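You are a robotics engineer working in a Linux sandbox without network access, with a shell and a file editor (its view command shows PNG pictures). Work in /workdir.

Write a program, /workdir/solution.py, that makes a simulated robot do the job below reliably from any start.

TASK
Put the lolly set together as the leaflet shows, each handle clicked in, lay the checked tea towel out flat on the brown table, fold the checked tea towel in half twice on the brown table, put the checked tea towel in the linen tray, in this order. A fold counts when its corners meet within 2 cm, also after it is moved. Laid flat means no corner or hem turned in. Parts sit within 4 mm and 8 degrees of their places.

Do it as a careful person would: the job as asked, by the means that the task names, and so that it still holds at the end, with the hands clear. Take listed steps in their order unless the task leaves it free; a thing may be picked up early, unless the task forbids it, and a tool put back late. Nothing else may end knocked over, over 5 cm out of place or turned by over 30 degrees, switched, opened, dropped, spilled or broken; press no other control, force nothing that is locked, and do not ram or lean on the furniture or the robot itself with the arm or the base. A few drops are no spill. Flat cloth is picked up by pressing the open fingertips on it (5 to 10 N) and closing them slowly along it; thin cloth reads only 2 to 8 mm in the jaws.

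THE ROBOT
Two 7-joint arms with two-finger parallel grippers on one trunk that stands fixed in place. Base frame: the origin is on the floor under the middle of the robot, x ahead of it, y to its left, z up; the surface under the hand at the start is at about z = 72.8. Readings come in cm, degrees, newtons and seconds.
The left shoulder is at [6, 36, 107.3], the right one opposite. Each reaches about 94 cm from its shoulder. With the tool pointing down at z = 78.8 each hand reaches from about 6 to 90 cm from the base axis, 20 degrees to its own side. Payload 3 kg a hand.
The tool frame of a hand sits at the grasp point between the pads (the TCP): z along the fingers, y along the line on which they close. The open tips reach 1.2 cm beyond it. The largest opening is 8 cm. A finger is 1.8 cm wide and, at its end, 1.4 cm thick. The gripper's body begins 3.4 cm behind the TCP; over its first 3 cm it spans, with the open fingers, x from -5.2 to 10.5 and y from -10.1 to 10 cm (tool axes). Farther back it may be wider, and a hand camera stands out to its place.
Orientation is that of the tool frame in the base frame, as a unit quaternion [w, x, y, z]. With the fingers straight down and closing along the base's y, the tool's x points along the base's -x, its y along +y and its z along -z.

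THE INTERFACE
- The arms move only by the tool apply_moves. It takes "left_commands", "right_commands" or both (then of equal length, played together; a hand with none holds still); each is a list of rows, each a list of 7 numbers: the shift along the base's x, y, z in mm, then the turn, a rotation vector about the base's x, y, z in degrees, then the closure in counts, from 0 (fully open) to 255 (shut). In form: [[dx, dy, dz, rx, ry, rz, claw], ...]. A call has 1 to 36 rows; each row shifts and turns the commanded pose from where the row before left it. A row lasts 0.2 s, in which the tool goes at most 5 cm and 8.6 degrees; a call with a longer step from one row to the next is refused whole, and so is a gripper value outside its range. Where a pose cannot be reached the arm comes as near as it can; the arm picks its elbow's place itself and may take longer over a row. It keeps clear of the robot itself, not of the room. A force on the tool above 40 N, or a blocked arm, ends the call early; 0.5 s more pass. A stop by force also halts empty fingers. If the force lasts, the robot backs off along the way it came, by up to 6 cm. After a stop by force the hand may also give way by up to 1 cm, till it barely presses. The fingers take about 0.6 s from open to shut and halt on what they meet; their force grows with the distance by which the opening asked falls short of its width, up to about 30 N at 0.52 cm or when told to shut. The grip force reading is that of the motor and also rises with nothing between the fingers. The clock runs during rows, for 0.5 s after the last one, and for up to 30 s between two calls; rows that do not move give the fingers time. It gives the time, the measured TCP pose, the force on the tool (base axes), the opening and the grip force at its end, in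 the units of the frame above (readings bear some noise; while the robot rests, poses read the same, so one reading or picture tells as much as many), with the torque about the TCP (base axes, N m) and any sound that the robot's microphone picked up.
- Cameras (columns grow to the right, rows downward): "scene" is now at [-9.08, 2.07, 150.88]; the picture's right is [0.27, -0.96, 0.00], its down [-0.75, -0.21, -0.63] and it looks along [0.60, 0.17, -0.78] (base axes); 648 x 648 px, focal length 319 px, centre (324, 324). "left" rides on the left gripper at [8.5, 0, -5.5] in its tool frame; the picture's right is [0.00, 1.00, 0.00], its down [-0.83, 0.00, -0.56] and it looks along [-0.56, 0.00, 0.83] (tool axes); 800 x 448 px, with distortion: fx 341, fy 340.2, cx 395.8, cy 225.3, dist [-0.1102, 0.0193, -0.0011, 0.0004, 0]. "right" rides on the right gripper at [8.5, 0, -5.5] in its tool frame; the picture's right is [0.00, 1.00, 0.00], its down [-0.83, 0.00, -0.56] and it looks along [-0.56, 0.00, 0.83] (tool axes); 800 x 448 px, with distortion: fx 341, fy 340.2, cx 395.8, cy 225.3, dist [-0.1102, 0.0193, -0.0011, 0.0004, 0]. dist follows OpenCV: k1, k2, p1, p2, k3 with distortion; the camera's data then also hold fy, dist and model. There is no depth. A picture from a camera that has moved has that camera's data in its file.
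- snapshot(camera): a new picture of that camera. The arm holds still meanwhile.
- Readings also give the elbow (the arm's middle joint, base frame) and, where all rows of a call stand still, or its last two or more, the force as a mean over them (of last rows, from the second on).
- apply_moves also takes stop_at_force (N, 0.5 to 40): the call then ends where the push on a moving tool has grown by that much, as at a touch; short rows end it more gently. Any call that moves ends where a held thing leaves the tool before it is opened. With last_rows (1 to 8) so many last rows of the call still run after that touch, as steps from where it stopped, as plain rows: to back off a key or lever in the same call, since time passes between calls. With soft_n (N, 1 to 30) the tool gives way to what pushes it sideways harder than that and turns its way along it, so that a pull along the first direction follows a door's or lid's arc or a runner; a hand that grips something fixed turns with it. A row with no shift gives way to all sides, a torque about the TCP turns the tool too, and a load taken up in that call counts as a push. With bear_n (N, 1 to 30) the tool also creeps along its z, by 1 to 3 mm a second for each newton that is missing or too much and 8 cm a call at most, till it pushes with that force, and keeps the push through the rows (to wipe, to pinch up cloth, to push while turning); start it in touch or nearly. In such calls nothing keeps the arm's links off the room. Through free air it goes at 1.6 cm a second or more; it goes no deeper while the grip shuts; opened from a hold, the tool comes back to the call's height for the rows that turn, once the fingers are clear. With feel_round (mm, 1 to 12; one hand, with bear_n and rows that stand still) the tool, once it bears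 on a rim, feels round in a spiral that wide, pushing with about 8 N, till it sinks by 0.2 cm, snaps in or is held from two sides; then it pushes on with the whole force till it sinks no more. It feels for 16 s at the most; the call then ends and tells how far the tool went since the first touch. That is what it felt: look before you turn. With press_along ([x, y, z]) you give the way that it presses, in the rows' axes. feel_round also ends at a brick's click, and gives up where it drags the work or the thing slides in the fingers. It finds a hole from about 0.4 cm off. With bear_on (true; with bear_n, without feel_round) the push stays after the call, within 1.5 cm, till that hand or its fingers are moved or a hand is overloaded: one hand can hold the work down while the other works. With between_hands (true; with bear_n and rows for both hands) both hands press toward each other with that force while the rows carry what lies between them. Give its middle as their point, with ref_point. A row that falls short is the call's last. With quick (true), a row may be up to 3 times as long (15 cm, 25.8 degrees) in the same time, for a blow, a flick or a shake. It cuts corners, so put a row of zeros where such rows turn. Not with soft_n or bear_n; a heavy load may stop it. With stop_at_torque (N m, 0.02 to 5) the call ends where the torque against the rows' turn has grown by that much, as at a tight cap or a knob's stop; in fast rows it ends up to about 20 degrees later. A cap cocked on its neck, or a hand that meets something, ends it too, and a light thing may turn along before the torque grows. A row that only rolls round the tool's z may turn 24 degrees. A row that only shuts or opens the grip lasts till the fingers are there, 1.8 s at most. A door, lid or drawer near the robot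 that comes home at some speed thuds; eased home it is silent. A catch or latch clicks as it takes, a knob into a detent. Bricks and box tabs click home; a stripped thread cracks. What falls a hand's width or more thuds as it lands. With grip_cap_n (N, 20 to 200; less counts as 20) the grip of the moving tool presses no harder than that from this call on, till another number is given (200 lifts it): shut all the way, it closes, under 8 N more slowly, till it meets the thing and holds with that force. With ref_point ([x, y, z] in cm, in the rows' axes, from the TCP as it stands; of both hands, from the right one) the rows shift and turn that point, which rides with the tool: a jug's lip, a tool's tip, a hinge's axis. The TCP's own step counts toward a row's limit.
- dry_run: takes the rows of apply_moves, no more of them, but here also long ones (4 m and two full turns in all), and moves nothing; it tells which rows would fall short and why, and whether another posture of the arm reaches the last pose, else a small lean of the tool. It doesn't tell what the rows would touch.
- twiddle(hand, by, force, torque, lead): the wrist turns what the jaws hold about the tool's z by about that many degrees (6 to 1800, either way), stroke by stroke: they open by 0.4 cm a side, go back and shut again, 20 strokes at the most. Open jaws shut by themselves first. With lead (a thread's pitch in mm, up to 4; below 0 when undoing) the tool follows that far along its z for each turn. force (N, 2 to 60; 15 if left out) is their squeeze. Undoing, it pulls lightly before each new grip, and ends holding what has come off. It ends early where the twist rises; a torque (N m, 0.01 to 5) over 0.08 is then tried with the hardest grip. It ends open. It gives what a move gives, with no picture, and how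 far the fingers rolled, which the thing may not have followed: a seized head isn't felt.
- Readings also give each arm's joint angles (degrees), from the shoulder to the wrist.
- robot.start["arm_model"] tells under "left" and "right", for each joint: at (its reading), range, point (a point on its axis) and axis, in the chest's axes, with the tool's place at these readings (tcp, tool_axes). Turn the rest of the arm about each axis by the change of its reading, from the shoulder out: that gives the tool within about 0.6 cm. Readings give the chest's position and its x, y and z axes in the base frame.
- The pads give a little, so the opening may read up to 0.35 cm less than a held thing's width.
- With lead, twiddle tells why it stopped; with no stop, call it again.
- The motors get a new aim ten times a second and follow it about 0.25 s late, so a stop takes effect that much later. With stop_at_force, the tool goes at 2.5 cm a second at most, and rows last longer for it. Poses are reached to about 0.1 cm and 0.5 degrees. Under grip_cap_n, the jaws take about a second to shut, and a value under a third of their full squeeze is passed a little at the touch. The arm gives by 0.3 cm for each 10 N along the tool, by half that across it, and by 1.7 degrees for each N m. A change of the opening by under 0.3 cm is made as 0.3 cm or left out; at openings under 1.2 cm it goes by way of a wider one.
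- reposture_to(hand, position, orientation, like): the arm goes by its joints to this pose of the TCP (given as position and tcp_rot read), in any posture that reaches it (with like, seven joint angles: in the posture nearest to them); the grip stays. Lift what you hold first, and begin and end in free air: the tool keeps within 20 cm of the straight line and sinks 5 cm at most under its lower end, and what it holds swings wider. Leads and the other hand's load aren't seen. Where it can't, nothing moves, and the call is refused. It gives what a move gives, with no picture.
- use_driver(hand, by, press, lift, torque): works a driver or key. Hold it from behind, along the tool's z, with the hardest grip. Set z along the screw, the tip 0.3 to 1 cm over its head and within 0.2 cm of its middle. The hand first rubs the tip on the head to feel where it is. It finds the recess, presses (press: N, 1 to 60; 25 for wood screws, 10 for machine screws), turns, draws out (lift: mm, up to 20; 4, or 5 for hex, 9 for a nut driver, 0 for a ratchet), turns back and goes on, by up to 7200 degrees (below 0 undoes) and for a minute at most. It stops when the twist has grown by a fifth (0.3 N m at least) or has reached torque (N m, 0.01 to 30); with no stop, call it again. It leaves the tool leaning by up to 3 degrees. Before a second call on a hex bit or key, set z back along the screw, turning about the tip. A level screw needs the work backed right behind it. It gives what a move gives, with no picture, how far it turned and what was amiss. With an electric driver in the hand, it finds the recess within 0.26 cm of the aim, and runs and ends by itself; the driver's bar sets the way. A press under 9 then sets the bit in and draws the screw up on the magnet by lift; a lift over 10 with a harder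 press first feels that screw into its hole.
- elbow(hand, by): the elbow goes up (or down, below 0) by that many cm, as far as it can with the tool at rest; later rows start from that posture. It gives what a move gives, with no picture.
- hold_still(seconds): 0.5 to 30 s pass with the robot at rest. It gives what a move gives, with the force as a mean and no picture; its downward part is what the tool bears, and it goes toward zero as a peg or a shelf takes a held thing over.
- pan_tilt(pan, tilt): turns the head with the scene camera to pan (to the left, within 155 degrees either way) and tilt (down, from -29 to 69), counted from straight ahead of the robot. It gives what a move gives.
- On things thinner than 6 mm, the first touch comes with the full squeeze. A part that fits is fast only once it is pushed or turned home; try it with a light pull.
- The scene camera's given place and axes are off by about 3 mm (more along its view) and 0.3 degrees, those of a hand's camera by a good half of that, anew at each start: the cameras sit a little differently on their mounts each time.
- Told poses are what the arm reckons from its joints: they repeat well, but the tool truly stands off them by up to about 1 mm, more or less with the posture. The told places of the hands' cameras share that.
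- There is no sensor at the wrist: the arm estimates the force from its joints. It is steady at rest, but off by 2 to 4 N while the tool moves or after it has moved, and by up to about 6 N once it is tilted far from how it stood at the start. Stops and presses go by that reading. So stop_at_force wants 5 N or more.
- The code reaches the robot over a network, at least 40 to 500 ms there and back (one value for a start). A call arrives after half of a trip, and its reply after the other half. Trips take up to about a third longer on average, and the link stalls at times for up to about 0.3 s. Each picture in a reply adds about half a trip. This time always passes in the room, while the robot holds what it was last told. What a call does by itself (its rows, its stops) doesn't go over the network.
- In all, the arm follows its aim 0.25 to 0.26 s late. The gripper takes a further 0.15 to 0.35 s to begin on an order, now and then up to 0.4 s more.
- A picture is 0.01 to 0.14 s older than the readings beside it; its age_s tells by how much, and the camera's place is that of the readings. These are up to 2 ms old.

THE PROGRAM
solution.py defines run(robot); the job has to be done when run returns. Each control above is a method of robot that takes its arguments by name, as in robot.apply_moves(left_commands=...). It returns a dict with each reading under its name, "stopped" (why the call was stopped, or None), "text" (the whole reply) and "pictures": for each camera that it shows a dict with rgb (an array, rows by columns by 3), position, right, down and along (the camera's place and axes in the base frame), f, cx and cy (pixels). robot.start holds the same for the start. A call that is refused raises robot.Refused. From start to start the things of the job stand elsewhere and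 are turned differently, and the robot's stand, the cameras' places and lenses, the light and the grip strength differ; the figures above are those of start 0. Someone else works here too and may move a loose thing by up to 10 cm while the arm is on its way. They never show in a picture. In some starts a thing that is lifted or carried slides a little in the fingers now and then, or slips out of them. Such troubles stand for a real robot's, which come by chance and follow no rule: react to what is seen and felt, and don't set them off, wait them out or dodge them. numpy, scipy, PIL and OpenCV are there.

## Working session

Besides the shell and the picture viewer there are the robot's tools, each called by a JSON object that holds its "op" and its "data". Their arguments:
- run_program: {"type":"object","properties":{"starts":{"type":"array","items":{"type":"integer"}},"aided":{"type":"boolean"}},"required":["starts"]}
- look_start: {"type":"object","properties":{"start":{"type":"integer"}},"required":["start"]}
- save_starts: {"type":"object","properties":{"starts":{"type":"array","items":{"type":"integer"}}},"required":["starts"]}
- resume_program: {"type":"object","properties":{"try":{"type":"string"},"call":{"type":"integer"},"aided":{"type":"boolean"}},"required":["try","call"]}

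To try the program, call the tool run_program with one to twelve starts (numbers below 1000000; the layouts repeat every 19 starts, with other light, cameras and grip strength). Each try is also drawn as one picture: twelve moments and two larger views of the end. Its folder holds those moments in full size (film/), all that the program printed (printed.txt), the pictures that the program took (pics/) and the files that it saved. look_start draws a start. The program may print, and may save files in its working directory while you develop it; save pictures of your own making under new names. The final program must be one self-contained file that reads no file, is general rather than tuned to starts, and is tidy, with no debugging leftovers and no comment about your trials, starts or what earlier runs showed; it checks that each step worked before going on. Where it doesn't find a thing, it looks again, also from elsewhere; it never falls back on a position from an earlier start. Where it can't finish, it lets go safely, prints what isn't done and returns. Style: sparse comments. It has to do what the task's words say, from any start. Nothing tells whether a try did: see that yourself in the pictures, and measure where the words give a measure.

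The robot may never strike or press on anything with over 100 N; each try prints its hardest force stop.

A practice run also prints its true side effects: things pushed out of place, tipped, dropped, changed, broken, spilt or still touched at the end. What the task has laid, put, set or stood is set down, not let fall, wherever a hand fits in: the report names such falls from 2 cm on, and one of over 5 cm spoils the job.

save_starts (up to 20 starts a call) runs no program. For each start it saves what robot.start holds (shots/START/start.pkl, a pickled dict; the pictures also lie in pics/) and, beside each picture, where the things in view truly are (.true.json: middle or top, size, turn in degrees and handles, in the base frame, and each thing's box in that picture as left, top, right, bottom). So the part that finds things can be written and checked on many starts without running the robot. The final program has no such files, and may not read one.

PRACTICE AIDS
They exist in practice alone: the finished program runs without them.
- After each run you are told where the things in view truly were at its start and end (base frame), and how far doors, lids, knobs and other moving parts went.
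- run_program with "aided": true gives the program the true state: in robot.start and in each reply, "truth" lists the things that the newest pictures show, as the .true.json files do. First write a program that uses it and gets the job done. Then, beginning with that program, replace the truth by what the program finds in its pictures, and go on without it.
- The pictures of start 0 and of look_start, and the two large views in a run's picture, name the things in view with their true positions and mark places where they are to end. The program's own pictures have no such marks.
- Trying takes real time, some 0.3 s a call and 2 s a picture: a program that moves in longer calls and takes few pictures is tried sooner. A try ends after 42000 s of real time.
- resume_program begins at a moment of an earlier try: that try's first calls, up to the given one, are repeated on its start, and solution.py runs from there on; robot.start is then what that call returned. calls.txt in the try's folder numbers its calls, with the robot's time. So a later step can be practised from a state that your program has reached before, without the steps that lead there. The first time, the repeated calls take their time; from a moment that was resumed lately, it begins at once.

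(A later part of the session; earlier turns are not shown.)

```bash
cd /workdir; cat src/00_core.py src/01_dev.py src/05_rig.py src/95_dev.py
```

```text
"""Assembles the lolly set, then spreads the tea towel, folds it twice and lays it in the tray.

Lengths are in cm and angles in degrees; poses are 4x4 matrices in the base frame.
"""
import contextlib
import functools
import itertools

import cv2
import numpy as np
from scipy import ndimage, optimize
from scipy.spatial import ConvexHull, cKDTree
from scipy.spatial.transform import Rotation

HANDS = ("left", "right")
OTHER = {"left": "right", "right": "left"}
SIDE = {"left": 1.0, "right": -1.0}
X, Y, Z = np.eye(3)
OPEN = 8.0
TIP = 1.2
ARM_RADIUS = 7.0


class Failure(Exception):
    """A step did not work."""


# ---------------------------------------------------------------- geometry

def unit(v):
    v = np.asarray(v, float)
    return v / np.maximum(np.linalg.norm(v, axis=-1, keepdims=True), 1e-12)


def norm(v):
    return np.linalg.norm(v, axis=-1)


def heading(degrees):
    return np.array([np.cos(np.radians(degrees)), np.sin(np.radians(degrees)), 0.0])


def bearing(v):
    return float(np.degrees(np.arctan2(v[1], v[0])))


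def wrap(degrees, period=360.0):
    return (degrees + period / 2) % period - period / 2


def angle_between(a, b):
    return float(np.degrees(np.arccos(np.clip(unit(a) @ unit(b), -1, 1))))


def at_height(p, z):
    return np.array([p[0], p[1], z], float)


def rot(axis, degrees):
    return cv2.Rodrigues(unit(axis) * np.radians(degrees))[0]


def rotvec(R):
    return Rotation.from_matrix(R).as_rotvec(degrees=True)


def frame(p=(0, 0, 0), R=None):
    T = np.eye(4)
    T[:3, 3] = p
    if R is not None:
        T[:3, :3] = R
    return T


def inverse(T):
    return frame(-T[:3, :3].T @ T[:3, 3], T[:3, :3].T)


def apply(T, points):
    return np.asarray(points, float) @ T[:3, :3].T + T[:3, 3]


def shifted(T, by):
    return frame(T[:3, 3] + by, T[:3, :3])


def backed(T, by):
    return shifted(T, -by * T[:3, 2])


def twist(v):
    """Small motion from three shifts and a rotation vector."""
    return frame(v[:3], cv2.Rodrigues(np.radians(np.asarray(v[3:6], float)))[0])


def aim(p, along, x_side):
    """Frame at p whose z points along `along`, with its x toward `x_side`."""
    z = unit(along)
    y = unit(np.cross(z, x_side))
    return frame(p, np.column_stack([np.cross(y, z), y, z]))


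def down(p, yaw=0.0, lean=0.0):
    """Tool pointing down with its camera at the back of `yaw`; `lean` swings the tips forward."""
    ahead = heading(yaw)
    c, s = np.cos(np.radians(lean)), np.sin(np.radians(lean))
    return aim(p, s * ahead - c * Z, -c * ahead - s * Z)


def gap(A, B):
    return float(norm(A[:3, 3] - B[:3, 3])), float(norm(rotvec(A[:3, :3] @ B[:3, :3].T)))


def blend(A, B, share):
    turn = rotvec(B[:3, :3] @ A[:3, :3].T) * share
    return frame(A[:3, 3] + share * (B[:3, 3] - A[:3, 3]), cv2.Rodrigues(np.radians(turn))[0] @ A[:3, :3])


# ---------------------------------------------------------------- pictures

class Picture:
    def __init__(self, data, camera):
        self.rgb = np.ascontiguousarray(data["rgb"])
        self.camera, self.tool, self.opening = camera, None, OPEN
        self.told = aim(data["position"], data["along"], data["right"])
        self.pose = self.told
        self.focal = np.array([data["f"], data.get("fy", data["f"])], float)
        self.centre = np.array([data["cx"], data["cy"]], float) - 0.5
        self.dist = np.array(data.get("dist", np.zeros(5)), float)
        self.height, self.width = self.rgb.shape[:2]
        self.cache = {}

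    @property
    def eye(self):
        return self.pose[:3, 3]

    def _distort(self, n):
        k1, k2, p1, p2, _ = self.dist
        x, y = n[..., 0], n[..., 1]
        r2 = np.minimum(x * x + y * y, 4.0)
        gain = 1 + k1 * r2 + k2 * r2 * r2
        return np.stack([x * gain + 2 * p1 * x * y + p2 * (r2 + 2 * x * x),
                         y * gain + p1 * (r2 + 2 * y * y) + 2 * p2 * x * y], -1)

    def depth(self, points):
        return (np.asarray(points, float) - self.eye) @ self.pose[:3, 2]

    def project(self, points):
        local = (np.asarray(points, float) - self.eye) @ self.pose[:3, :3]
        flat = np.clip(local[..., :2] / np.maximum(local[..., 2:], 1e-3), -12, 12)
        return self._distort(flat) * self.focal + self.centre

    def rays(self, pixels):
        seen = (np.asarray(pixels, float) - self.centre) / self.focal
        n = seen.copy()
        for _ in range(12 if self.dist.any() else 0):
            n += seen - self._distort(n)
        return unit(np.concatenate([n, np.ones_like(n[..., :1])], -1) @ self.pose[:3, :3].T)

    def on_plane(self, pixels, point, normal=Z):
        rays = self.rays(pixels)
        return self.eye + rays * (((point - self.eye) @ normal) / (rays @ normal))[..., None]

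    def on_level(self, pixels, z):
        return self.on_plane(pixels, z * Z)

    def inside(self, pixels, margin=0):
        u, v = pixels[..., 0], pixels[..., 1]
        return (u >= margin) & (v >= margin) & (u <= self.width - 1 - margin) & (v <= self.height - 1 - margin)


def sample(image, pixels, mode=cv2.INTER_LINEAR):
    pixels = np.asarray(pixels, np.float32)
    grid = pixels if pixels.ndim == 3 else pixels.reshape(1, -1, 2)
    return cv2.remap(image, grid, None, mode).reshape(pixels.shape[:-1] + image.shape[2:])


def triangulate(eyes, rays):
    """The point nearest to all rays, and its greatest distance from one."""
    across = [np.eye(3) - np.outer(r, r) for r in rays]
    point = np.linalg.lstsq(sum(across), sum(a @ e for a, e in zip(across, eyes)), rcond=None)[0]
    return point, max(norm(a @ (point - e)) for a, e in zip(across, eyes))


# ---------------------------------------------------------------- arms

class Arm:
    """Kinematics of one arm, for choosing poses and postures that it reaches with ease."""

    def __init__(self, start, hand):
        model = start["arm_model"][hand]
        chest = frame(start["chest position"], np.array(start["chest axes"]).T)
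        self.zero = np.array(model["at"], float)
        self.low, self.high = np.array(model["range"], float).T
        self.points = apply(chest, model["point"])
        self.axes = unit(np.array(model["axis"]) @ chest[:3, :3].T)
        self.tool = read_pose(start, hand)
        self.shoulder = self.points[0]
        self.rest = self.zero * [0, 0, 0, 1, 0, 1, 0]
        self.skews = np.array([np.cross(np.eye(3), a) for a in self.axes])

    def forward(self, joints):
        turns = np.radians(np.atleast_2d(joints) - self.zero)
        R, p = np.tile(np.eye(3), (len(turns), 1, 1)), np.zeros((len(turns), 3))
        points, axes = [], []
        for turn, point, axis, K in zip(turns.T[..., None, None], self.points, self.axes, self.skews):
            points.append(R @ point + p)
            axes.append(R @ axis)
            R = R @ (np.eye(3) + np.sin(turn) * K + (1 - np.cos(turn)) * (K @ K))
            p = points[-1] - R @ point
        return R @ self.tool[:3, 3] + p, R @ self.tool[:3, :3], np.stack(points, 1), np.stack(axes, 1)

    def tool_at(self, joints):
        p, R, _, _ = self.forward(joints)
        return frame(p[0], R[0])

    def balls(self, joints):
        """Centres of balls of ARM_RADIUS that cover the arm down to the wrist."""
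        _, tool, points, axes = self.forward(joints)
        shoulder, elbow, wrist, flange = (points[:, k] for k in (1, 3, 5, 6))
        lines = ((shoulder, elbow, 4), (elbow, wrist, 6), (wrist - 3 * axes[:, 5], wrist + 3 * axes[:, 5], 2),
                 (flange - 12 * tool[..., 2], flange - 8 * tool[..., 2], 2))
        return np.concatenate([np.linspace(a, b, n, axis=1) for a, b, n in lines], 1)

    def span(self, points):
        return norm((points - self.shoulder)[..., :2])

    def roll_room(self, joints):
        return min(joints[6] - self.low[6], self.high[6] - joints[6])

    def path(self, first, last, start, goal, shares):
        """Poses from `start` to `goal` while the joints turn evenly from `first` to `last`."""
        poses = [frame(p, R) for p, R in zip(*self.forward(first + shares[:, None] * (last - first))[:2])]
        errors = inverse(poses[0]) @ start, inverse(poses[-1]) @ goal
        return [pose @ blend(*errors, share) for pose, share in zip(poses, shares)]

    def solve(self, poses, seed=None, rounds=40):
        """Joint angles for each pose and their distance from the limits (below 0: out of reach)."""
        poses = np.asarray(poses).reshape(-1, 4, 4)
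        if seed is None:
            q = np.tile(self.rest, (len(poses), 1))
            out = poses[:, :3, 3] - self.shoulder
            q[:, 0] = np.degrees(np.arctan2(out[:, 1], out[:, 0])) * np.sign(self.axes[0, 2])
            _, R, _, axes = self.forward(q)
            quat = Rotation.from_matrix(poses[:, :3, :3] @ R.transpose(0, 2, 1)).as_quat()
            roll = 2 * np.degrees(np.arctan2((quat[:, :3] * axes[:, 6]).sum(1), quat[:, 3]))
            middle = (self.low[6] + self.high[6]) / 2
            q[:, 6] = middle + wrap(roll - middle)
        else:
            q = np.broadcast_to(seed, (len(poses), 7)).astype(float)
        for k in range(rounds + 1):
            p, R, points, axes = self.forward(q)
            turn = Rotation.from_matrix(poses[:, :3, :3] @ R.transpose(0, 2, 1)).as_rotvec()
            error = np.hstack([(poses[:, :3, 3] - p) / 40, turn])
            if k == rounds:
                break
            J = np.concatenate([np.cross(axes, p[:, None] - points) / 40, axes], 2).transpose(0, 2, 1)
            ease = (self.rest - q) * [0, 0, 0.3, 0, 0.03, 0, 0]
            ease += 0.5 * (np.maximum(self.low + 25 - q, 0) - np.maximum(q - self.high + 25, 0))
            ease = np.radians(ease)[..., None] * (k < rounds - 6)
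            step = ease + J.transpose(0, 2, 1) @ np.linalg.solve(
                J @ J.transpose(0, 2, 1) + 0.002 * np.eye(6), error[..., None] - J @ ease)
            step = np.degrees(step[..., 0])
            q = np.clip(q + step / np.maximum(np.abs(step).max(1, keepdims=True) / 20, 1), self.low, self.high)
        slack = np.minimum(q - self.low, self.high - q)
        slack[:, 3] = np.minimum(slack[:, 3], q[:, 3] - 30)
        return q, np.where(norm(error) < 0.004, slack.min(1), -1.0 - 100 * norm(error))


def read_pose(reply, hand):
    w, x, y, z = reply[hand + "_tcp_rot"]
    return frame(reply[hand + "_position"], Rotation.from_quat([x, y, z, w]).as_matrix())


import time, pickle  #D
np.set_printoptions(precision=2, suppress=True, linewidth=220)  #D
T0, CALLS, LOGFILE = time.time(), [0, 0.0], [None]  #D
def log(*a):  #D
    print(f"[{CALLS[0]} {CALLS[1]:.0f}s {time.time() - T0:.0f}r]", *(np.round(x, 2) if isinstance(x, float) or isinstance(x, tuple) and all(isinstance(y, float) for y in x) else x for x in a), file=LOGFILE[0], flush=True)  #D
PICS, LIMIT = [0], [6000]  #D
def note(kind, **k):  #D
    pickle.dump(dict(k, kind=kind, pic=PICS[0], call=CALLS[0]), open("notes.pkl", "ab"))  #D
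def extra(rig):  #D
    return " | ".join(l for l in rig.state["text"].split("\n") if not l.startswith(("left_", "right_", "chest", "head", "clock")) and "joints allow" not in l)  #D
class Spy:  #D
    def __init__(self, robot):  #D
        self.robot, self.start, self.Refused, self.truth = robot, robot.start, robot.Refused, []  #D
        LOGFILE[0] = open("log.txt", "w")  #D
    def __getattr__(self, name):  #D
        def call(**k):  #D
            CALLS[0] += 1  #D
            if time.time() - T0 > LIMIT[0]: raise TimeoutError  #D
            r = getattr(self.robot, name)(**k)  #D
            CALLS[1] = r.get("clock", CALLS[1]) or CALLS[1]  #D
            if name == "snapshot":  #D
                PICS[0] += 1  #D
                self.truth = r.get("truth") or []  #D
            return r  #D
        return call  #D
def dump(room, name, **more):  #D
    t = lambda x: None if x is None else (x.shape.name, x.pose)  #D
    pickle.dump(dict({k: t(getattr(room, k)) for k in ("table", "tray", "leaflet", "stand", "block")}, loose=[t(x) for x in room.loose], seated={k: t(x) for k, x in room.seated.items()}, heap=room.heap, errors=room.rig.mount_errors, mounts=room.rig.mounts, start={k: v for k, v in room.rig.robot.start.items() if k not in ('pictures', 'text', 'truth')}, **more), open(name, "wb"))  #D
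def tell(rig, text, camera=None):  #D
    camera and rig.look(camera)  #D
    t = [t for t in rig.robot.truth if t["name"] == "checked tea towel"]  #D
    log(text, *(("| true", " ".join("%.1f,%.1f,%.1f" % tuple(c) for c in t[0]["own_corners"]), t[0]["lies_open"]) if t else ()))  #D
    return np.array(t[0]["own_corners"]) if t else None  #D
def true(S, tag, cam="scene"):  #D
    cam and S.rig.look(cam); t = [t for t in S.rig.robot.truth if t["name"] == "checked tea towel"]  #D
    c = np.array(t[0]["own_corners"]) if t else np.zeros((0, 3))  #D
    log(tag, " ".join("%.1f,%.1f,%.1f" % tuple(p) for p in apply(inverse(S.site), c)), t and t[0]["lies_open"], "tcp", *(np.round(apply(inverse(S.site), backed(S.rig.pose(h), -TIP)[:3, 3]), 1) for h in HANDS if h in S.held))  #D
    return np.array([at_height(p, S.room.z) for p in c])  #D
def errs(S, tag, cam="scene"):  #D
    cam and S.rig.look(cam); t = [t for t in S.rig.robot.truth if t["name"] == "checked tea towel"]  #D
    if not t: return log(tag, "unseen", [S.rig.opening(h) for h in HANDS])  #D
    c = apply(inverse(S.site), np.array(t[0]["own_corners"]))  #D
    near = ["%d%d:%.1f(%.1f,%.1f,%.1f)" % (i, j, norm(c[i] - c[j]), *(c[j] - c[i])) for i, j in itertools.combinations(range(4), 2) if norm(c[i] - c[j]) < 9]  #D
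    log(tag, " ".join("%.1f,%.1f,%.1f" % tuple(p) for p in c), *(near if len(near) < 3 else ["max %.1f" % norm(c[:, None] - c).max()]), [S.rig.opening(h) for h in HANDS])  #D
class Rig:
    """The robot, driven by absolute poses."""

    def __init__(self, robot):
        self.robot = robot
        self.state = robot.start
        self.arms = {h: Arm(robot.start, h) for h in HANDS}
        self.asked = {h: OPEN for h in HANDS}
        self.mounts = {h: inverse(self.pose(h)) @ self.shoot(h).told for h in HANDS}
        self.mount_errors = {h: np.eye(4) for h in HANDS}

    def pose(self, hand):
        return read_pose(self.state, hand)

    def place(self, hand):
        return np.array(self.state[hand + "_position"], float)

    def opening(self, hand):
        return float(self.state[hand + "_gripper_width"])

    def force(self, hand):
        return np.array(self.state[hand + "_wrist_force"], float)

    def heard(self, *sounds):
        return any(line.startswith("heard") and sound in line for line in self.state["text"].splitlines() for sound in sounds)

    def joints(self, hand):
        return np.array(self.state[hand + "_joint angles"], float)

    def shoot(self, camera):
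        return Picture(self.robot.snapshot(camera=camera)["pictures"][camera], camera)

    def look(self, camera):
        picture = self.shoot(camera)
        if camera in HANDS:
            picture.tool, picture.opening = picture.told @ inverse(self.mounts[camera]), self.opening(camera)
            picture.pose = picture.told @ self.mount_errors[camera]
        return picture

    def row(self, hand, shift=(0, 0, 0), turn=(0, 0, 0)):
        claw = float(np.clip(255 * (1 - self.asked[hand] / OPEN), 0, 255))
        return [*(10.0 * float(s) for s in shift), *map(float, turn), claw]

    def send(self, rows, **options):
        self.state = self.robot.apply_moves(**{h + "_commands": r for h, r in rows.items()}, **options)
        return self.state["stopped"]

    def play(self, tracks, **options):
        """Runs through one pose a row for each hand; returns why it stopped early, or None."""
        count = len(next(iter(tracks.values())))
        for first in range(0, count, 36):
            rows = {}
            for hand, track in tracks.items():
                now, rows[hand] = self.pose(hand), []
                for goal in track[first:first + 36]:
                    shift, turn = goal[:3, 3] - now[:3, 3], rotvec(goal[:3, :3] @ now[:3, :3].T)
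                    share = 1 / max(1, norm(shift) / 4.95, norm(turn) / 8.55)
                    rows[hand].append(self.row(hand, shift * share, turn * share))
                    now = blend(now, goal, share)
            stopped = self.send(rows, **options)
            if stopped:
                return stopped
        return None

    def move_both(self, goals, speed=4.0, turn=8.0, settle=1, smooth=1, **options):
        """Straight moves through each hand's list of poses, in step with each other, averaged over `smooth` rows."""
        ways = {h: [self.pose(h)] + (g if isinstance(g, list) else [g]) for h, g in goals.items()}
        tracks = {h: [] for h in ways}
        for leg in range(len(next(iter(ways.values()))) - 1):
            spans = np.array([gap(way[leg], way[leg + 1]) for way in ways.values()])
            count = max(1, int(np.ceil((spans / [speed, turn]).max())))
            for hand, way in ways.items():
                tracks[hand] += [blend(way[leg], way[leg + 1], (k + 1) / count) for k in range(count)]
        for hand, way in ways.items():
            track = np.array(way[:1] * (smooth - 1) + tracks[hand] + way[-1:] * (settle + smooth - 1))
            tracks[hand] = [frame(track[k - smooth:k, :3, 3].mean(0), track[k - 1, :3, :3]) for k in range(smooth, len(track) + 1)]
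        return self.play(tracks, **options)

    def move(self, hand, goal, **options):
        return self.move_both({hand: goal}, **options)

    def probe(self, hand, goal, speed, force):
        """Moves toward the goal until something stops the hand twice at one place; tells whether it did."""
        for _ in range(6):
            before = self.place(hand)
            if not self.move(hand, goal, speed=speed, stop_at_force=force):
                return False
            if norm(self.place(hand) - before) < 0.15:
                break
            speed = min(speed, 0.16)
        return True

    def swing(self, ways, speed):
        """Follows each hand's poses, slowly where it sinks near the table, and ends in the posture of its last joints."""
        steps = np.array([[(*gap(a, b), (a[2, 3] - b[2, 3]) * (b[2, 3] < TABLE_HEIGHT + 16)) for a, b in zip(poses, poses[1:])]
                          for poses, _ in ways.values()])
        rows = np.concatenate([[0], np.cumsum((steps / [speed, 8.2, 1.5]).max((0, 2)) + 1e-6)])
        marks = np.interp(np.linspace(0, rows[-1], int(rows[-1]) + 2)[1:-1], rows, np.arange(len(rows)))
        stopped = self.play({h: [blend(*poses[int(m):int(m) + 2], m % 1) for m in marks] + [poses[-1]] * 2
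                             for h, (poses, _) in ways.items()})
        for hand, (poses, joints) in ways.items():
            drift = np.diff(self.arms[hand].balls([self.joints(hand), joints[-1]]), axis=0)[0]
            if not stopped and (norm(drift).max() > 9 or not self.is_at(hand, poses[-1])):
                if self.place(hand)[2] > TABLE_HEIGHT + 20:
                    self.reposture(hand, poses[-1], joints[-1])
                elif drift[3, 2] > 1:
                    self.state = self.robot.elbow(hand=hand, by=float(drift[3, 2]))
                    log("  elbow", hand, drift[3], np.diff(self.arms[hand].balls([self.joints(hand), joints[-1]]), axis=0)[0][3], gap(self.pose(hand), poses[-1]))  #D
        return stopped

    def is_at(self, hand, goal, within=0.5):
        shift, turn = gap(self.pose(hand), goal)
        return shift < within and turn < 6 * within

    def reposture(self, hand, goal, joints):
        x, y, z, w = Rotation.from_matrix(goal[:3, :3]).as_quat().tolist()
        try:
            self.state = self.robot.reposture_to(hand=hand, position=goal[:3, 3].tolist(),
                                                 orientation=[w, x, y, z], like=joints.tolist())
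        except self.robot.Refused:
            if not self.is_at(hand, goal):
                raise Failure(f"the {hand} arm finds no way to its goal") from None

    def grip(self, hands, width, wait=1, **options):
        hands = [hands] if isinstance(hands, str) else list(hands)
        for hand in hands:
            self.asked[hand] = width
        self.send({h: [self.row(h)] * (1 + wait) for h in hands}, **options)
        return self.opening(hands[0])

    def rest(self, seconds=0.5):
        self.state = self.robot.hold_still(seconds=seconds)

    def turn_head(self, pan, tilt):
        self.state = self.robot.pan_tilt(pan=float(pan), tilt=float(tilt))




_run = run  #D
def run(robot):  #D
    import traceback  #D
    try: _run(robot)  #D
    except Exception as e: log(traceback.format_exc()); print("EXC", repr(e)[:80])  #D
```

```bash
cd /workdir; cat src/18_room.py src/12_models.py src/30_cloth.py
```

```text
class Room:
    """What stands where, and moves of the arms that keep clear of it."""

    def __init__(self, rig):
        self.rig = rig
        self.table = self.tray = self.leaflet = self.stand = self.block = None
        self.loose, self.seated, self.carried = [], {}, {}
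        self.heap, self.felt = np.zeros((0, 3)), False

    @property
    def z(self):
        return TABLE_HEIGHT if self.table is None else self.table.pose[2, 3]

    def things(self, but=None):
        fixed = [self.tray, self.leaflet, self.stand, self.block]
        return [t for t in fixed + self.loose + list(self.seated.values()) if t is not None and t is not but]

    def obstacles(self, but=None):
        return np.vstack([np.zeros((1, 3))] + [t.skin for t in self.things(but)])

    def hand_room(self, parts, points):
        return min(clearance(parts, points), *(p.lowest - self.z for p in parts))

    def arm_room(self, hand, joints, points):
        balls = self.rig.arms[hand].balls(joints)[0]
        high = points[points[:, 2] > balls[:, 2].min() - ARM_RADIUS - 4]
        return norm(balls[:, None] - high).min(initial=balls[:, 2].min() - self.z) - ARM_RADIUS

    def room_between(self, joints):
        """Distance from each arm to the other arm and hand."""
        balls = {h: self.rig.arms[h].balls(joints[h])[0] for h in HANDS}
        room = norm(balls["left"][:, None] - balls["right"]).min() - 2 * ARM_RADIUS
        for hand in HANDS:
            body = Thing(GRIPPER, self.rig.arms[hand].tool_at(joints[hand]))
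            room = min(room, body.distance(balls[OTHER[hand]]).min() - ARM_RADIUS)
        return room

    def solids(self, hand, tool):
        parts = hand_parts(tool, self.rig.asked[hand])
        if hand in self.carried:
            shape, hold = self.carried[hand]
            parts.append(Thing(shape, tool @ inverse(hold)))
        return parts

    def raised(self, pose, level):
        return shifted(pose, max(0.0, self.z + level - pose[2, 3]) * Z)

    def ways(self, hand, start, goal):
        """Ways from one pose with its joints to another, which rise over what stands between.

        The tool turns as evenly turning joints would turn it. With a part in the hand, the ways that
        keep it low and far from the table's rim come first.
        """
        arm, relief, shares = self.rig.arms[hand], self.relief(), np.linspace(0, 1, 41)
        poses = np.array(arm.path(start[1], goal[1], start[0], goal[0], shares))
        solids = self.solids(hand, np.eye(4))
        cloud = np.unique(skin_of(solids).round(), axis=0) @ poses[:, :3, :3].transpose(0, 2, 1)
        tracks, (a, b), found = [poses[:, :3, 3]], poses[[0, -1], :3, 3], []
        if hand in self.carried:
            for bulge, (early, late) in itertools.product((0, 7, -7, 14, -14, 21, -21), ((0, 1), (0, 0.5), (0.5, 1))):
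                s = ramp(shares, early, late)[:, None]
                tracks.append(a + s * (b - a) + bulge * np.sin(np.pi * s) * unit(np.cross(b - a, Z)))
        for track, spare in itertools.product(tracks, (0, 8, 18)):
            points = track[:, None] + cloud
            lift = (self.z + relief(points) - points[..., 2]).max(1) + spare + 1.5 * (hand not in self.carried) * np.sin(np.pi * shares)
            lift = ndimage.maximum_filter1d(np.maximum(lift, 0), 3)
            track = track + (lift - 50 * np.abs(shares[:, None] - shares)).max(1, keepdims=True) * Z
            load = track + poses[:, :3, :3] @ solids[-1].middle
            risk = load[:, 2] + (0.7 * np.maximum(18 - self.rim_distance(load), 0) if hand in self.carried else 0)
            found.append((risk.max() + risk.mean() + 0.04 * norm(np.diff(load, axis=0)).sum() + 0.1 * spare, track))
        steps = np.clip(np.arange(-4, len(shares) + 4), 0, len(shares) - 1)
        for _, track in sorted(found, key=lambda way: way[0]):
            way = poses[steps]
            way[:, :3, 3] = np.vstack([np.linspace(a, track[0], 5)[:-1], track, np.linspace(track[-1], b, 5)[1:]])
            joints, slack = arm.solve(way, start[1] + shares[steps, None] * (goal[1] - start[1]), 12)
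            if slack.min() >= 0:
                yield way, joints

    def mutual_room(self, now, ways):
        room = 3.0
        for k in range(1, len(next(iter(ways.values()))[0]), 2):
            tools, joints = ({h: ways[h][part][k] if h in ways else now[h][part] for h in HANDS} for part in (0, 1))
            room = min(room, self.room_between(joints))
            if gap(*tools.values())[0] < 40:
                room = clearance(self.solids("left", tools["left"]), skin_of(self.solids("right", tools["right"])), room)
        return room

    def route(self, now, goals):
        """The first ways to the goals on which the arms have room, and that room."""
        points, chosen, least = self.obstacles(), {}, np.inf
        for hand in sorted(goals, key=lambda h: h not in self.carried):
            best = -np.inf, None
            for way in itertools.islice(self.ways(hand, now[hand], goals[hand]), 30):
                rooms = np.array([self.arm_room(hand, joints, points) for joints in way[1]])
                room = min(rooms[:7].min() + max(1.0, 1.5 - rooms[0]), rooms[7:-6].min(), rooms[-6:].min() + 1.0)
                if room > best[0] and len(chosen) + 1 == len(goals):
                    room = min(room, self.mutual_room(now, {**chosen, hand: way}))
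                if room > best[0] + 0.2:
                    best = room, way
                if room > 1.2:
                    break
            if best[1] is None:
                return best
            least, chosen[hand] = min(least, best[0]), best[1]
        return least, chosen

    def travel(self, goals, seeds=None):
        """Takes the hands to their goals, one after the other if need be."""
        rig, best, stops = self.rig, (-np.inf, []), {}
        for hand, goal in goals.items():
            (joints,), (slack,) = rig.arms[hand].solve(goal, (seeds or {}).get(hand))
            if slack < 0:
                raise Failure(f"a goal is out of the {hand} arm's reach")
            if not rig.is_at(hand, goal, 0.2):
                stops[hand] = goal, joints
        homes = {h: (self.home(h), rig.arms[h].solve(self.home(h))[0][0]) for h in stops if h not in self.carried}
        orders = [[stops] if stops else []]
        if len(stops) == 2:
            orders += [[{a: stops[a]}, {b: stops[b]}] for a, b in OTHER.items()]
            orders += [[{b: homes[b]}, {a: stops[a]}, {b: stops[b]}] for a, b in OTHER.items() if b in homes]
        elif homes:
            orders.append([homes, stops])
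        for posture, order in itertools.product((rig.joints, lambda h: rig.arms[h].solve(rig.pose(h))[0][0]), orders):
            now, legs, room = {h: (rig.pose(h), posture(h)) for h in HANDS}, [], np.inf
            for leg in order:
                free, ways = self.route(now, leg)
                now, legs, room = {**now, **leg}, legs + [ways], min(room, free)
            if room > best[0] + 0.3:
                best = room, legs
            if room > 1.0:
                break
        log("travel", list(goals), round(best[0], 1), [list(w) for w in best[1]]) if best[0] < 1.2 or len(best[1]) > 1 else 0  #D
        if best[0] < 0.3:
            raise Failure("there is no clear way for the arms")
        for ways in best[1]:
            [log("    high", h, *(round(f([self.solids(h, t)[-1].middle[2] - self.z for t in ways[h][0]]), 1) for f in (np.mean, np.max))) for h in ways if h in self.carried]  #D
            self.check(rig.swing(ways, 2.5 if set(ways) & set(self.carried) else 4.6), {h: way[0][-1] for h, way in ways.items()})

    def go(self, goals, **options):
        if not all(self.rig.is_at(h, goal, 0.05) for h, goal in goals.items()):
            stopped = self.rig.move_both(goals, **options)
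            if not stopped and not all(self.rig.is_at(h, goal, 0.3) for h, goal in goals.items()):
                stopped = self.rig.move_both(goals)
            self.check(stopped, goals)

    def check(self, stopped, goals):
        if stopped:
            raise Failure(f"a move was stopped: {stopped}")
        if not all(self.rig.is_at(h, goal, 0.6) for h, goal in goals.items()):
            log(self.rig.state["text"])  #D
            raise Failure("a hand did not get to its goal")

    def home(self, hand):
        return down([42, 50 * SIDE[hand], self.z + 48], 0, 20)

    def park(self, hands=HANDS):
        rig = self.rig
        for _ in range(4):
            with contextlib.suppress(Failure):
                return self.travel({h: self.home(h) for h in hands})
            log("PARK escape")  #D
            rig.move_both({h: [shifted(rig.pose(h), 4 * Z + out * unit(self.home(h)[:3, 3] - rig.place(h))) for out in (0, 7)]
                           for h in hands}, speed=1.5)
        raise Failure("the arms do not get clear")

    def vantage(self, hand, target, distance, yaw, lean=-12):
        """The reachable pose nearest to the wished one from which a hand's camera looks at the target."""
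        poses, costs = [], []
        for turn, tilt, scale in itertools.product((0, 20, -20, 45, -45), (0, 12, -12, 24, -24, 40), (1, 0.8, 1.2)):
            tool = down((0, 0, 0), yaw + turn, lean + tilt)
            camera = tool @ self.rig.mounts[hand]
            poses.append(shifted(tool, target - scale * distance * camera[:3, 2] - camera[:3, 3]))
            costs.append(abs(turn) + abs(tilt) + 60 * abs(scale - 1))
        joints, slack = self.rig.arms[hand].solve(poses)
        points = self.obstacles()
        for k in np.argsort(costs + 2 * np.maximum(22 - slack, 0)):
            if slack[k] > 3 and min(self.hand_room(hand_parts(poses[k], OPEN), points),
                                    self.arm_room(hand, joints[k], points),
                                    self.room_between({hand: joints[k], OTHER[hand]: self.rig.joints(OTHER[hand])})) > 2.5:
                return poses[k]
        return None

    def look_at(self, hand, target, distance, yaws, lean=-12):
        pictures = []
        for yaw in yaws:
            pose = self.vantage(hand, target, distance, yaw, lean)
            if pose is not None:
                self.travel({hand: pose})
                pictures.append(self.rig.look(hand))
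        return pictures

    def hidden(self, picture):
        """Pixels in which the robot or a thing hides the table."""
        rig, things = self.rig, hiders(picture, self.things(self.tray))
        arms = np.zeros((picture.height, picture.width), np.uint8)
        for hand in set(HANDS) - {picture.camera}:
            things += hand_parts(rig.pose(hand), rig.opening(hand))
            for ball in rig.arms[hand].balls(rig.joints(hand))[0]:
                Thing(BALL, frame(ball)).draw(picture, arms)
        return shadow(picture, things, 3) | (arms > 0)

    def towel_site(self, but=()):
        """The best place for the open towel, its long side across, and the room round it."""
        sites = np.array([frame((x, y, 0), rot(Z, turn)) for turn, x, y in
                          itertools.product(range(-9, 10, 3), np.arange(19, 27, 0.5), range(-8, 22))])
        corners = np.array([apply(site, CORNERS) for site in sites])
        points = apply(inverse(self.table.pose), np.vstack([t.skin for t in self.things() if t not in but]))
        points = points[points[:, 2] < 2]
        free = np.array([(np.abs(apply(inverse(site), points)) - CORNERS[0])[:, :2].max(1).min() for site in sites])
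        reach = np.max([self.rig.arms[h].span(apply(self.table.pose, corners[:, k])) for k, h in enumerate(HANDS)], 0)
        lacks = np.maximum([5 - free, 4.5 - corners[..., 0].min(1), (reach - 82) / 2], 0)
        k = np.argmin((lacks ** 2).sum(0) + 0.1 * reach)
        return self.table.pose @ sites[k], free[k]

    def calibrate_cameras(self):
        pictures = {h: [] for h in HANDS}
        for width in (5.0, 1.5):
            self.rig.grip(HANDS, width)
            for hand in HANDS:
                pictures[hand].append(self.rig.look(hand))
        for hand in HANDS:
            error, share = calibrate_mount(pictures[hand])
            log("mount", error[:3, 3], share)  #D
            if share > 0.4:
                self.rig.mount_errors[hand] = error

    def find_furniture(self):
        for pan, tilt in ((0, 45), (15, 40), (-15, 50)):
            self.rig.turn_head(pan, tilt)
            picture = self.rig.look("scene")
            self.table = self.table or find_table(picture, self.z)
            if self.table:
                self.tray = self.tray or find_tray(picture, self.table)
                self.leaflet = self.leaflet or find_leaflet(picture, self.table)
                self.heap = find_heap(picture, self.table)
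            if self.tray and self.leaflet:
                return
        if self.table is None:
            raise Failure("the table was not found")

    def feel_table(self, pictures):
        """Finds the table's height by a touch where the pictures show it bare."""
        plan, rig = Plan(self.table.pose, (0, 48), (-63, 10), 0.5), self.rig
        bare = np.max([plan.lay(p, colour_map(p, "brown")) for p in pictures], 0) > 0.5
        bare &= np.max([plan.lay(p, colour_map(p, c)) for p in pictures for c in ("orange", "green", "blue")], 0) < 0.5
        taken = plan.points[morph(~bare, cv2.MORPH_OPEN, 1)]
        spots, rim, free = self.free_spots((40, 68), (-60, 10))
        free = np.min([free, cKDTree(taken).query(spots)[0], 2 * rim], 0)
        tools = [down(spots[k] + TIP * Z, yaw) for k in np.argsort(-free)[:12] for yaw in (0, 30, -30, 60, -60, 90)]
        points, rig.asked["right"] = np.vstack([self.obstacles(), taken + 6 * Z]), 1.5
        touch = max((tool for tool, slack in zip(tools, rig.arms["right"].solve([shifted(t, 16 * Z) for t in tools])[1])
                     if slack > 8), key=lambda tool: clearance(hand_parts(tool, 1.5), points), default=tools[0])
        self.travel({"right": shifted(touch, 16 * Z)})
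        rig.move("right", shifted(touch, 2.5 * Z), speed=0.5, stop_at_force=8)
        if not rig.probe("right", shifted(touch, -2.5 * Z), 0.2, 6) or not rig.is_at("right", touch, 2.4):
            raise Failure("the table is not where it was seen")
        rise, self.felt = (rig.place("right")[2] - touch[2, 3]) * Z, True
        for thing in [self.table] + self.things():
            thing.pose = shifted(thing.pose, rise)
        self.go({"right": shifted(touch, 16 * Z)})

    def rim_distance(self, points):
        local = apply(inverse(self.table.pose), points)
        return np.min([local[:, 0], 70 - local[:, 0], 64 - np.abs(local[:, 1])], 0)

    def free_spots(self, xs, ys):
        """Places on the table and the distance of each from its rim and from the nearest thing."""
        spots = Plan(frame(self.z * Z), xs, ys, 2.0).points.reshape(-1, 3)
        taken = cKDTree(np.vstack([self.obstacles(), self.heap])[:, :2])
        return spots, self.rim_distance(spots), taken.query(spots[:, :2])[0]

    def relief(self):
        """A function that tells how high over the table a hand has to keep at given points."""
        plan = Plan(frame(), (0, 140), (-130, 130), 1.0)
        heights = np.full(plan.points.shape[:2], 2.0, np.float32)
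        points = np.vstack([self.obstacles() + 2 * Z, self.heap + 1.5 * Z])
        columns, rows = np.clip(plan.cells(points).round().astype(int), 0, (139, 259)).T
        np.maximum.at(heights, (rows, columns), points[:, 2] - self.z)
        heights = cv2.dilate(heights, disc(2))
        return lambda places: sample(heights, plan.cells(places), cv2.INTER_NEAREST)


def rounded(wx, wy, cut, *heights):
    return Hull([(i * (wx / 2 - a), j * (wy / 2 - cut + a), z)
                 for i in (-1, 1) for j in (-1, 1) for a in (0, cut) for z in heights])


# The parts have z up as they sit in the finished set, and x across their thin side.
MOULD = Shape("mould", "pale",
              [taper((0, 1.4, 3.1), (1.6, 2.0, 4.0), (6.4, 2.0, 4.0)), taper((6.4, 2.7, 4.7), (7.2, 2.7, 4.7))],
              [rot(Y, 180), rot(Y, 86), rot(X, 86), np.eye(3)])
HANDLE = Shape("handle", "orange",
               [taper((0, 0.28, 0.5), (0.4, 0.28, 1.0), (4.4, 0.28, 1.0)),
                taper((4.38, 1.15, 3.1), (4.68, 1.45, 3.4), (5.1, 1.45, 3.4)),
                taper((5.1, 2.66, 4.64), (5.38, 2.66, 4.64)), rounded(0.86, 2.18, 0.18, 5.38, 8.5)],
               [rot(Y, 106), rot(Y, 77), rot(X, 111), rot(X, 68)])
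FUNNEL = Shape("funnel", "green",
               [turned((0, 0.78), (0.4, 1.1), (2.5, 1.1)), turned((2.45, 1.65), (4.42, 4.32), (5.4, 4.32))],
               [rot(Y, 180), rot(Y, 69), rot(Y, 90)])
STAND = Shape("stand", "blue", [box((-8.2, -3.6, 0), (8.2, 3.6, 4.2)), box((-1.4, 3.6, 0), (1.4, 6.8, 4.2))], grain=0.9)
BLOCK = Shape("block", "wood", [taper((0, 16.4, 5.2), (3.0, 16.4, 5.2))], grain=0.9)
TRAY = Shape("tray", "wood", [rounded(31.0, 23.0, 1.0, 0, 3.5)], grain=1.5)
TRAY_WALLS = Shape("tray", "wood", [box((s * 14.9, -11.5, 0), (s * 15.5, 11.5, 3.5)) for s in (-1, 1)]
                   + [box((-15.5, s * 10.9, 0), (15.5, s * 11.5, 3.5)) for s in (-1, 1)], grain=1.0)
LEAFLET = Shape("leaflet", "pale", [taper((0, 19.3, 42.0), (26.5, 0.3, 42.0))], grain=2.0)
TABLE = Shape("table", "brown", [box((0, -64, -3), (70, 64, 0))], grain=30.0)
PLATE = Shape("plate", "black", [box((-15, -52, 70), (16.5, 52, 74))], grain=30.0)
LONG, SHORT = 52.0, 35.0
DIAGONAL = float(np.hypot(LONG, SHORT))
CORNERS = np.array([(1, 1, 0), (1, -1, 0), (-1, -1, 0), (-1, 1, 0)]) * [SHORT / 2, LONG / 2, 0]
SHEET = Shape("towel", "cloth", [taper((0, SHORT, LONG), (2, SHORT, LONG))], grain=2.0)
TABLE_HEIGHT = 72.8
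HALF = np.sign(CORNERS) * [LONG / 4, SHORT / 2, 0] + (2.5 - LONG / 4) * X
HALF_DROP, QUARTER_DROP = 23.5, 14.5
TRAY_FLOOR = 0.6
JAW_ROOM = 0.7

SEATS = ([(MOULD, frame((x, 0, 0.8))) for x in (-5.6, 0, 5.6)]
         + [(HANDLE, frame((x, 0, 2.95))) for x in (-5.6, 0, 5.6)]
         + [(FUNNEL, frame((0, 5.4, 1.65)))])
DEPTHS = {MOULD: 3.4, HANDLE: 5.05, FUNNEL: 2.55}

PAD = Shape("pad", "black", [Hull([(s * x, y, z) for s in (-1, 1) for y in (0.0, 1.02)
                                   for x, z in ((0.8, -0.56), (0.8, 0.95), (0.7, 1.14), (0.52, 1.22))])])
FINGER = Shape("finger", "pale",
               [box((-0.88, 0, -0.58), (0.88, 1.42, TIP)),
                Hull([(s * x, y, z) for s in (-1, 1) for x, y, z in (
                    (0.9, 0.9, -0.5), (0.9, 1.6, -0.5), (1.05, 2.65, -2.5), (1.05, 1.5, -4.0), (1.05, 2.65, -4.0))])])
GRIPPER = Shape("gripper", "pale",
                [taper((-3.4, 3.9, 20.0), (-5.0, 4.2, 20.5), (-10.0, 4.8, 20.2)),
                 box((-5.2, -1.8, -7.6), (-2.0, 1.8, -4.5)),
                 Hull([(x, y, z) for y in (-1.1, 1.1) for x, z in ((7.6, -6.1), (9.35, -4.9), (10.6, -6.7), (8.8, -7.9))]),
                 Hull([(x, y, z + dz) for y in (-0.5, 0.5) for dz in (-0.6, 0.6) for x, z in ((2, -8.8), (8.5, -6.7))]),
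                 rounded(9.2, 9.2, 2.7, -10.0, -28.0)], grain=1.0)
BALL = Shape("ball", "pale", [turned(*((ARM_RADIUS * np.sin(a), 2.1 * ARM_RADIUS * np.cos(a)) for a in (-1.2, -0.4, 0.4, 1.2)))],
             grain=9.0)


def fingers(tool, opening, shape=FINGER):
    return [Thing(shape, tool @ frame(R=rot(Z, turn)) @ frame(opening / 2 * Y)) for turn in (0, 180)]


def hand_parts(tool, opening):
    return fingers(tool, opening) + [Thing(GRIPPER, tool)]


def clearance(parts, points, enough=3.0):
    """Distance between solids and a cloud of points, up to `enough`."""
    for part in parts:
        local = apply(inverse(part.pose), points)
        for hull in part.shape.hulls:
            reach = max(enough, 0.0)
            near = ((local > hull.corners.min(0) - reach) & (local < hull.corners.max(0) + reach)).all(1)
            if near.any():
                enough = min(enough, float(hull.distance(local[near]).min()))
    return enough


def skin_of(things):
    return np.vstack([t.skin for t in things])


# ---------------------------------------------------------------- seeing the towel

def sides_of(corners):
    return norm(np.roll(corners, -1, 0) - corners)


class Corner:
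    def __init__(self, tip, inward, angle):
        self.tip, self.inward, self.angle = tip, inward, angle


class Outline:
    """The towel's rim as a picture shows it on the table, anticlockwise in even steps."""

    STEP = 0.25

    def __init__(self, room, picture, height=0.2):
        self.plan = plan = Plan(room.table.pose, (-1, 66), (-62, 62), 0.2)
        points = plan.points + height * Z
        pixels = picture.project(points)
        seen = picture.inside(pixels, 2) & (picture.depth(points) > 0)
        seen &= sample(room.hidden(picture).astype(np.uint8), pixels, cv2.INTER_NEAREST) == 0
        stripes = sample(colour_map(picture, "check"), pixels)
        cloth = morph(seen & (np.maximum(sample(colour_map(picture, "cloth"), pixels), stripes) > 0.5), cv2.MORPH_OPEN, 1)
        self.mask = ndimage.binary_fill_holes(largest(cloth, stripes + 0.01))
        self.area = float(self.mask.sum() * plan.cell ** 2)
        if self.area < 2 or self.area > 60 and stripes[self.mask].mean() < 0.02:
            raise Failure("the towel is not to be seen")
        self.shade = np.log(sample(picture.rgb[..., 0], pixels) + 8.0, dtype=np.float32)
        self.hems = plan.points[self.mask & morph(morph(seen & ~cloth, cv2.MORPH_OPEN, 5), cv2.MORPH_DILATE, 1)]
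        rim = cv2.findContours(self.mask.astype(np.uint8), cv2.RETR_EXTERNAL, cv2.CHAIN_APPROX_NONE)[0][0][::-1, 0]
        rim = ndimage.gaussian_filter1d(rim.astype(float), 1.0, axis=0, mode="wrap")
        way = np.concatenate([[0], np.cumsum(norm(np.diff(rim, axis=0)))]) * plan.cell
        rim = np.column_stack([np.interp(np.arange(0, way[-1], self.STEP), way, c) for c in rim.T])
        self.points = plan.place(rim)
        self.sure = sample(ndimage.binary_erosion(seen, iterations=3).astype(np.uint8), rim, cv2.INTER_NEAREST) > 0

    def covers(self, points):
        return sample(self.mask.astype(np.uint8), self.plan.cells(points), cv2.INTER_NEAREST) > 0

    def corners(self, blunt=130):
        """The tips of the rim, with the way into the cloth and the angle between the edges."""
        reach = int(5 / self.STEP)
        ahead, behind = (unit(sum(np.roll(self.points, -side * k, 0) - self.points for k in range(2, reach, 2)))
                         for side in (1, -1))
        angles = np.degrees(np.arctan2(np.cross(ahead, behind)[:, 2], (ahead * behind).sum(1))) % 360
        tips = (angles == ndimage.minimum_filter1d(angles, reach, mode="wrap")) & (angles < blunt)
        tips &= ndimage.minimum_filter1d(self.sure, reach + 1, mode="wrap")
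        return [Corner(self.points[k], rot(Z, angles[k] / 2) @ ahead[k], angles[k]) for k in np.flatnonzero(tips)]

    def weave(self, spot, radius):
        """The direction of the stripes round a spot, as a bearing between -45 and 45."""
        near = (norm(self.plan.points - spot) < radius) & morph(self.mask, cv2.MORPH_ERODE, 4)
        rows, columns = (ndimage.gaussian_filter(self.shade, 1.3, order)[near] for order in ((1, 0), (0, 1)))
        slopes = columns + 1j * rows
        return wrap(np.degrees(np.angle((slopes ** 4 / (np.abs(slopes) ** 2 + 1e-9)).sum())) / 4 + bearing(self.plan.origin[:3, 0]), 90)

    def sheet(self):
        """Frame and size of the least rectangle round the towel, and how far the rim stays behind it at the most."""
        middle, turn, length, width = rectangle(self.points)
        pose = frame(middle, rot(Z, wrap(turn - 90, 180)))
        corners = apply(pose, np.sign(CORNERS) * [width / 2, length / 2, 0])
        sides = np.linspace(corners, np.roll(corners, -1, 0), 40, axis=1)
        return pose, length, width, cKDTree(self.points).query(sides)[0]

    def corner_like(self, tip, inward, within):
        """The corner that best matches the expected one."""
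        near = [c for c in self.corners(150) if norm(c.tip - tip) < within and angle_between(c.inward, inward) < 75]
        if not near:
            raise Failure("a corner of the towel is not where it should be")
        return min(near, key=lambda c: (c.tip - tip) @ inward + 0.5 * norm(c.tip - tip) + max(c.angle - 95, 0) / 15)

    def square(self, tip, inward):
        """Where the hems of a corner meet when they are drawn straight on, whatever becomes of the tip itself."""
        local = (self.hems - tip) @ np.column_stack([inward, np.cross(Z, inward), Z])
        local = local[(np.abs(norm(local) - 8.5) < 4) & (local[:, 0] > 0)]
        sides, fits = [local[side * local[:, 1] > 1] for side in (1, -1)], []
        if min(map(len, sides)) < 8:
            return tip
        for turn in range(-24, 25, 2):
            normals = np.array([heading(turn - 45), heading(turn + 45)])
            offsets = [np.median(side @ normal) for side, normal in zip(sides, normals)]
            misfit = sum(np.minimum(np.abs(s @ n - o), 0.5).mean() for s, n, o in zip(sides, normals, offsets))
            fits.append((misfit, (np.array(offsets) - 0.1) @ normals))
        misfit, meeting = min(fits, key=lambda f: f[0])
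        return tip + rot(Z, bearing(inward)) @ meeting * (norm(meeting) < 3.5)

    def reach(self, tip, inward):
        """How far the cloth sticks out beyond a point near one of its corners."""
        return float(np.max((tip - self.hems[norm(self.hems - tip) < 4]) @ inward, initial=-4))

    def span(self, corner, depth):
        """Middle and width of the cloth across a corner, as far in as fingers at that depth reach."""
        across, steps = np.cross(Z, corner.inward), np.arange(-4, 4.01, 0.2)
        lines = corner.tip + np.linspace(0, depth + 0.9, 8)[:, None, None] * corner.inward + steps[:, None] * across
        covered = np.append(steps[self.covers(lines).any(0)], 0.0)
        return corner.tip + depth * corner.inward + across * (covered.min() + covered.max()) / 2, np.ptp(covered)
```

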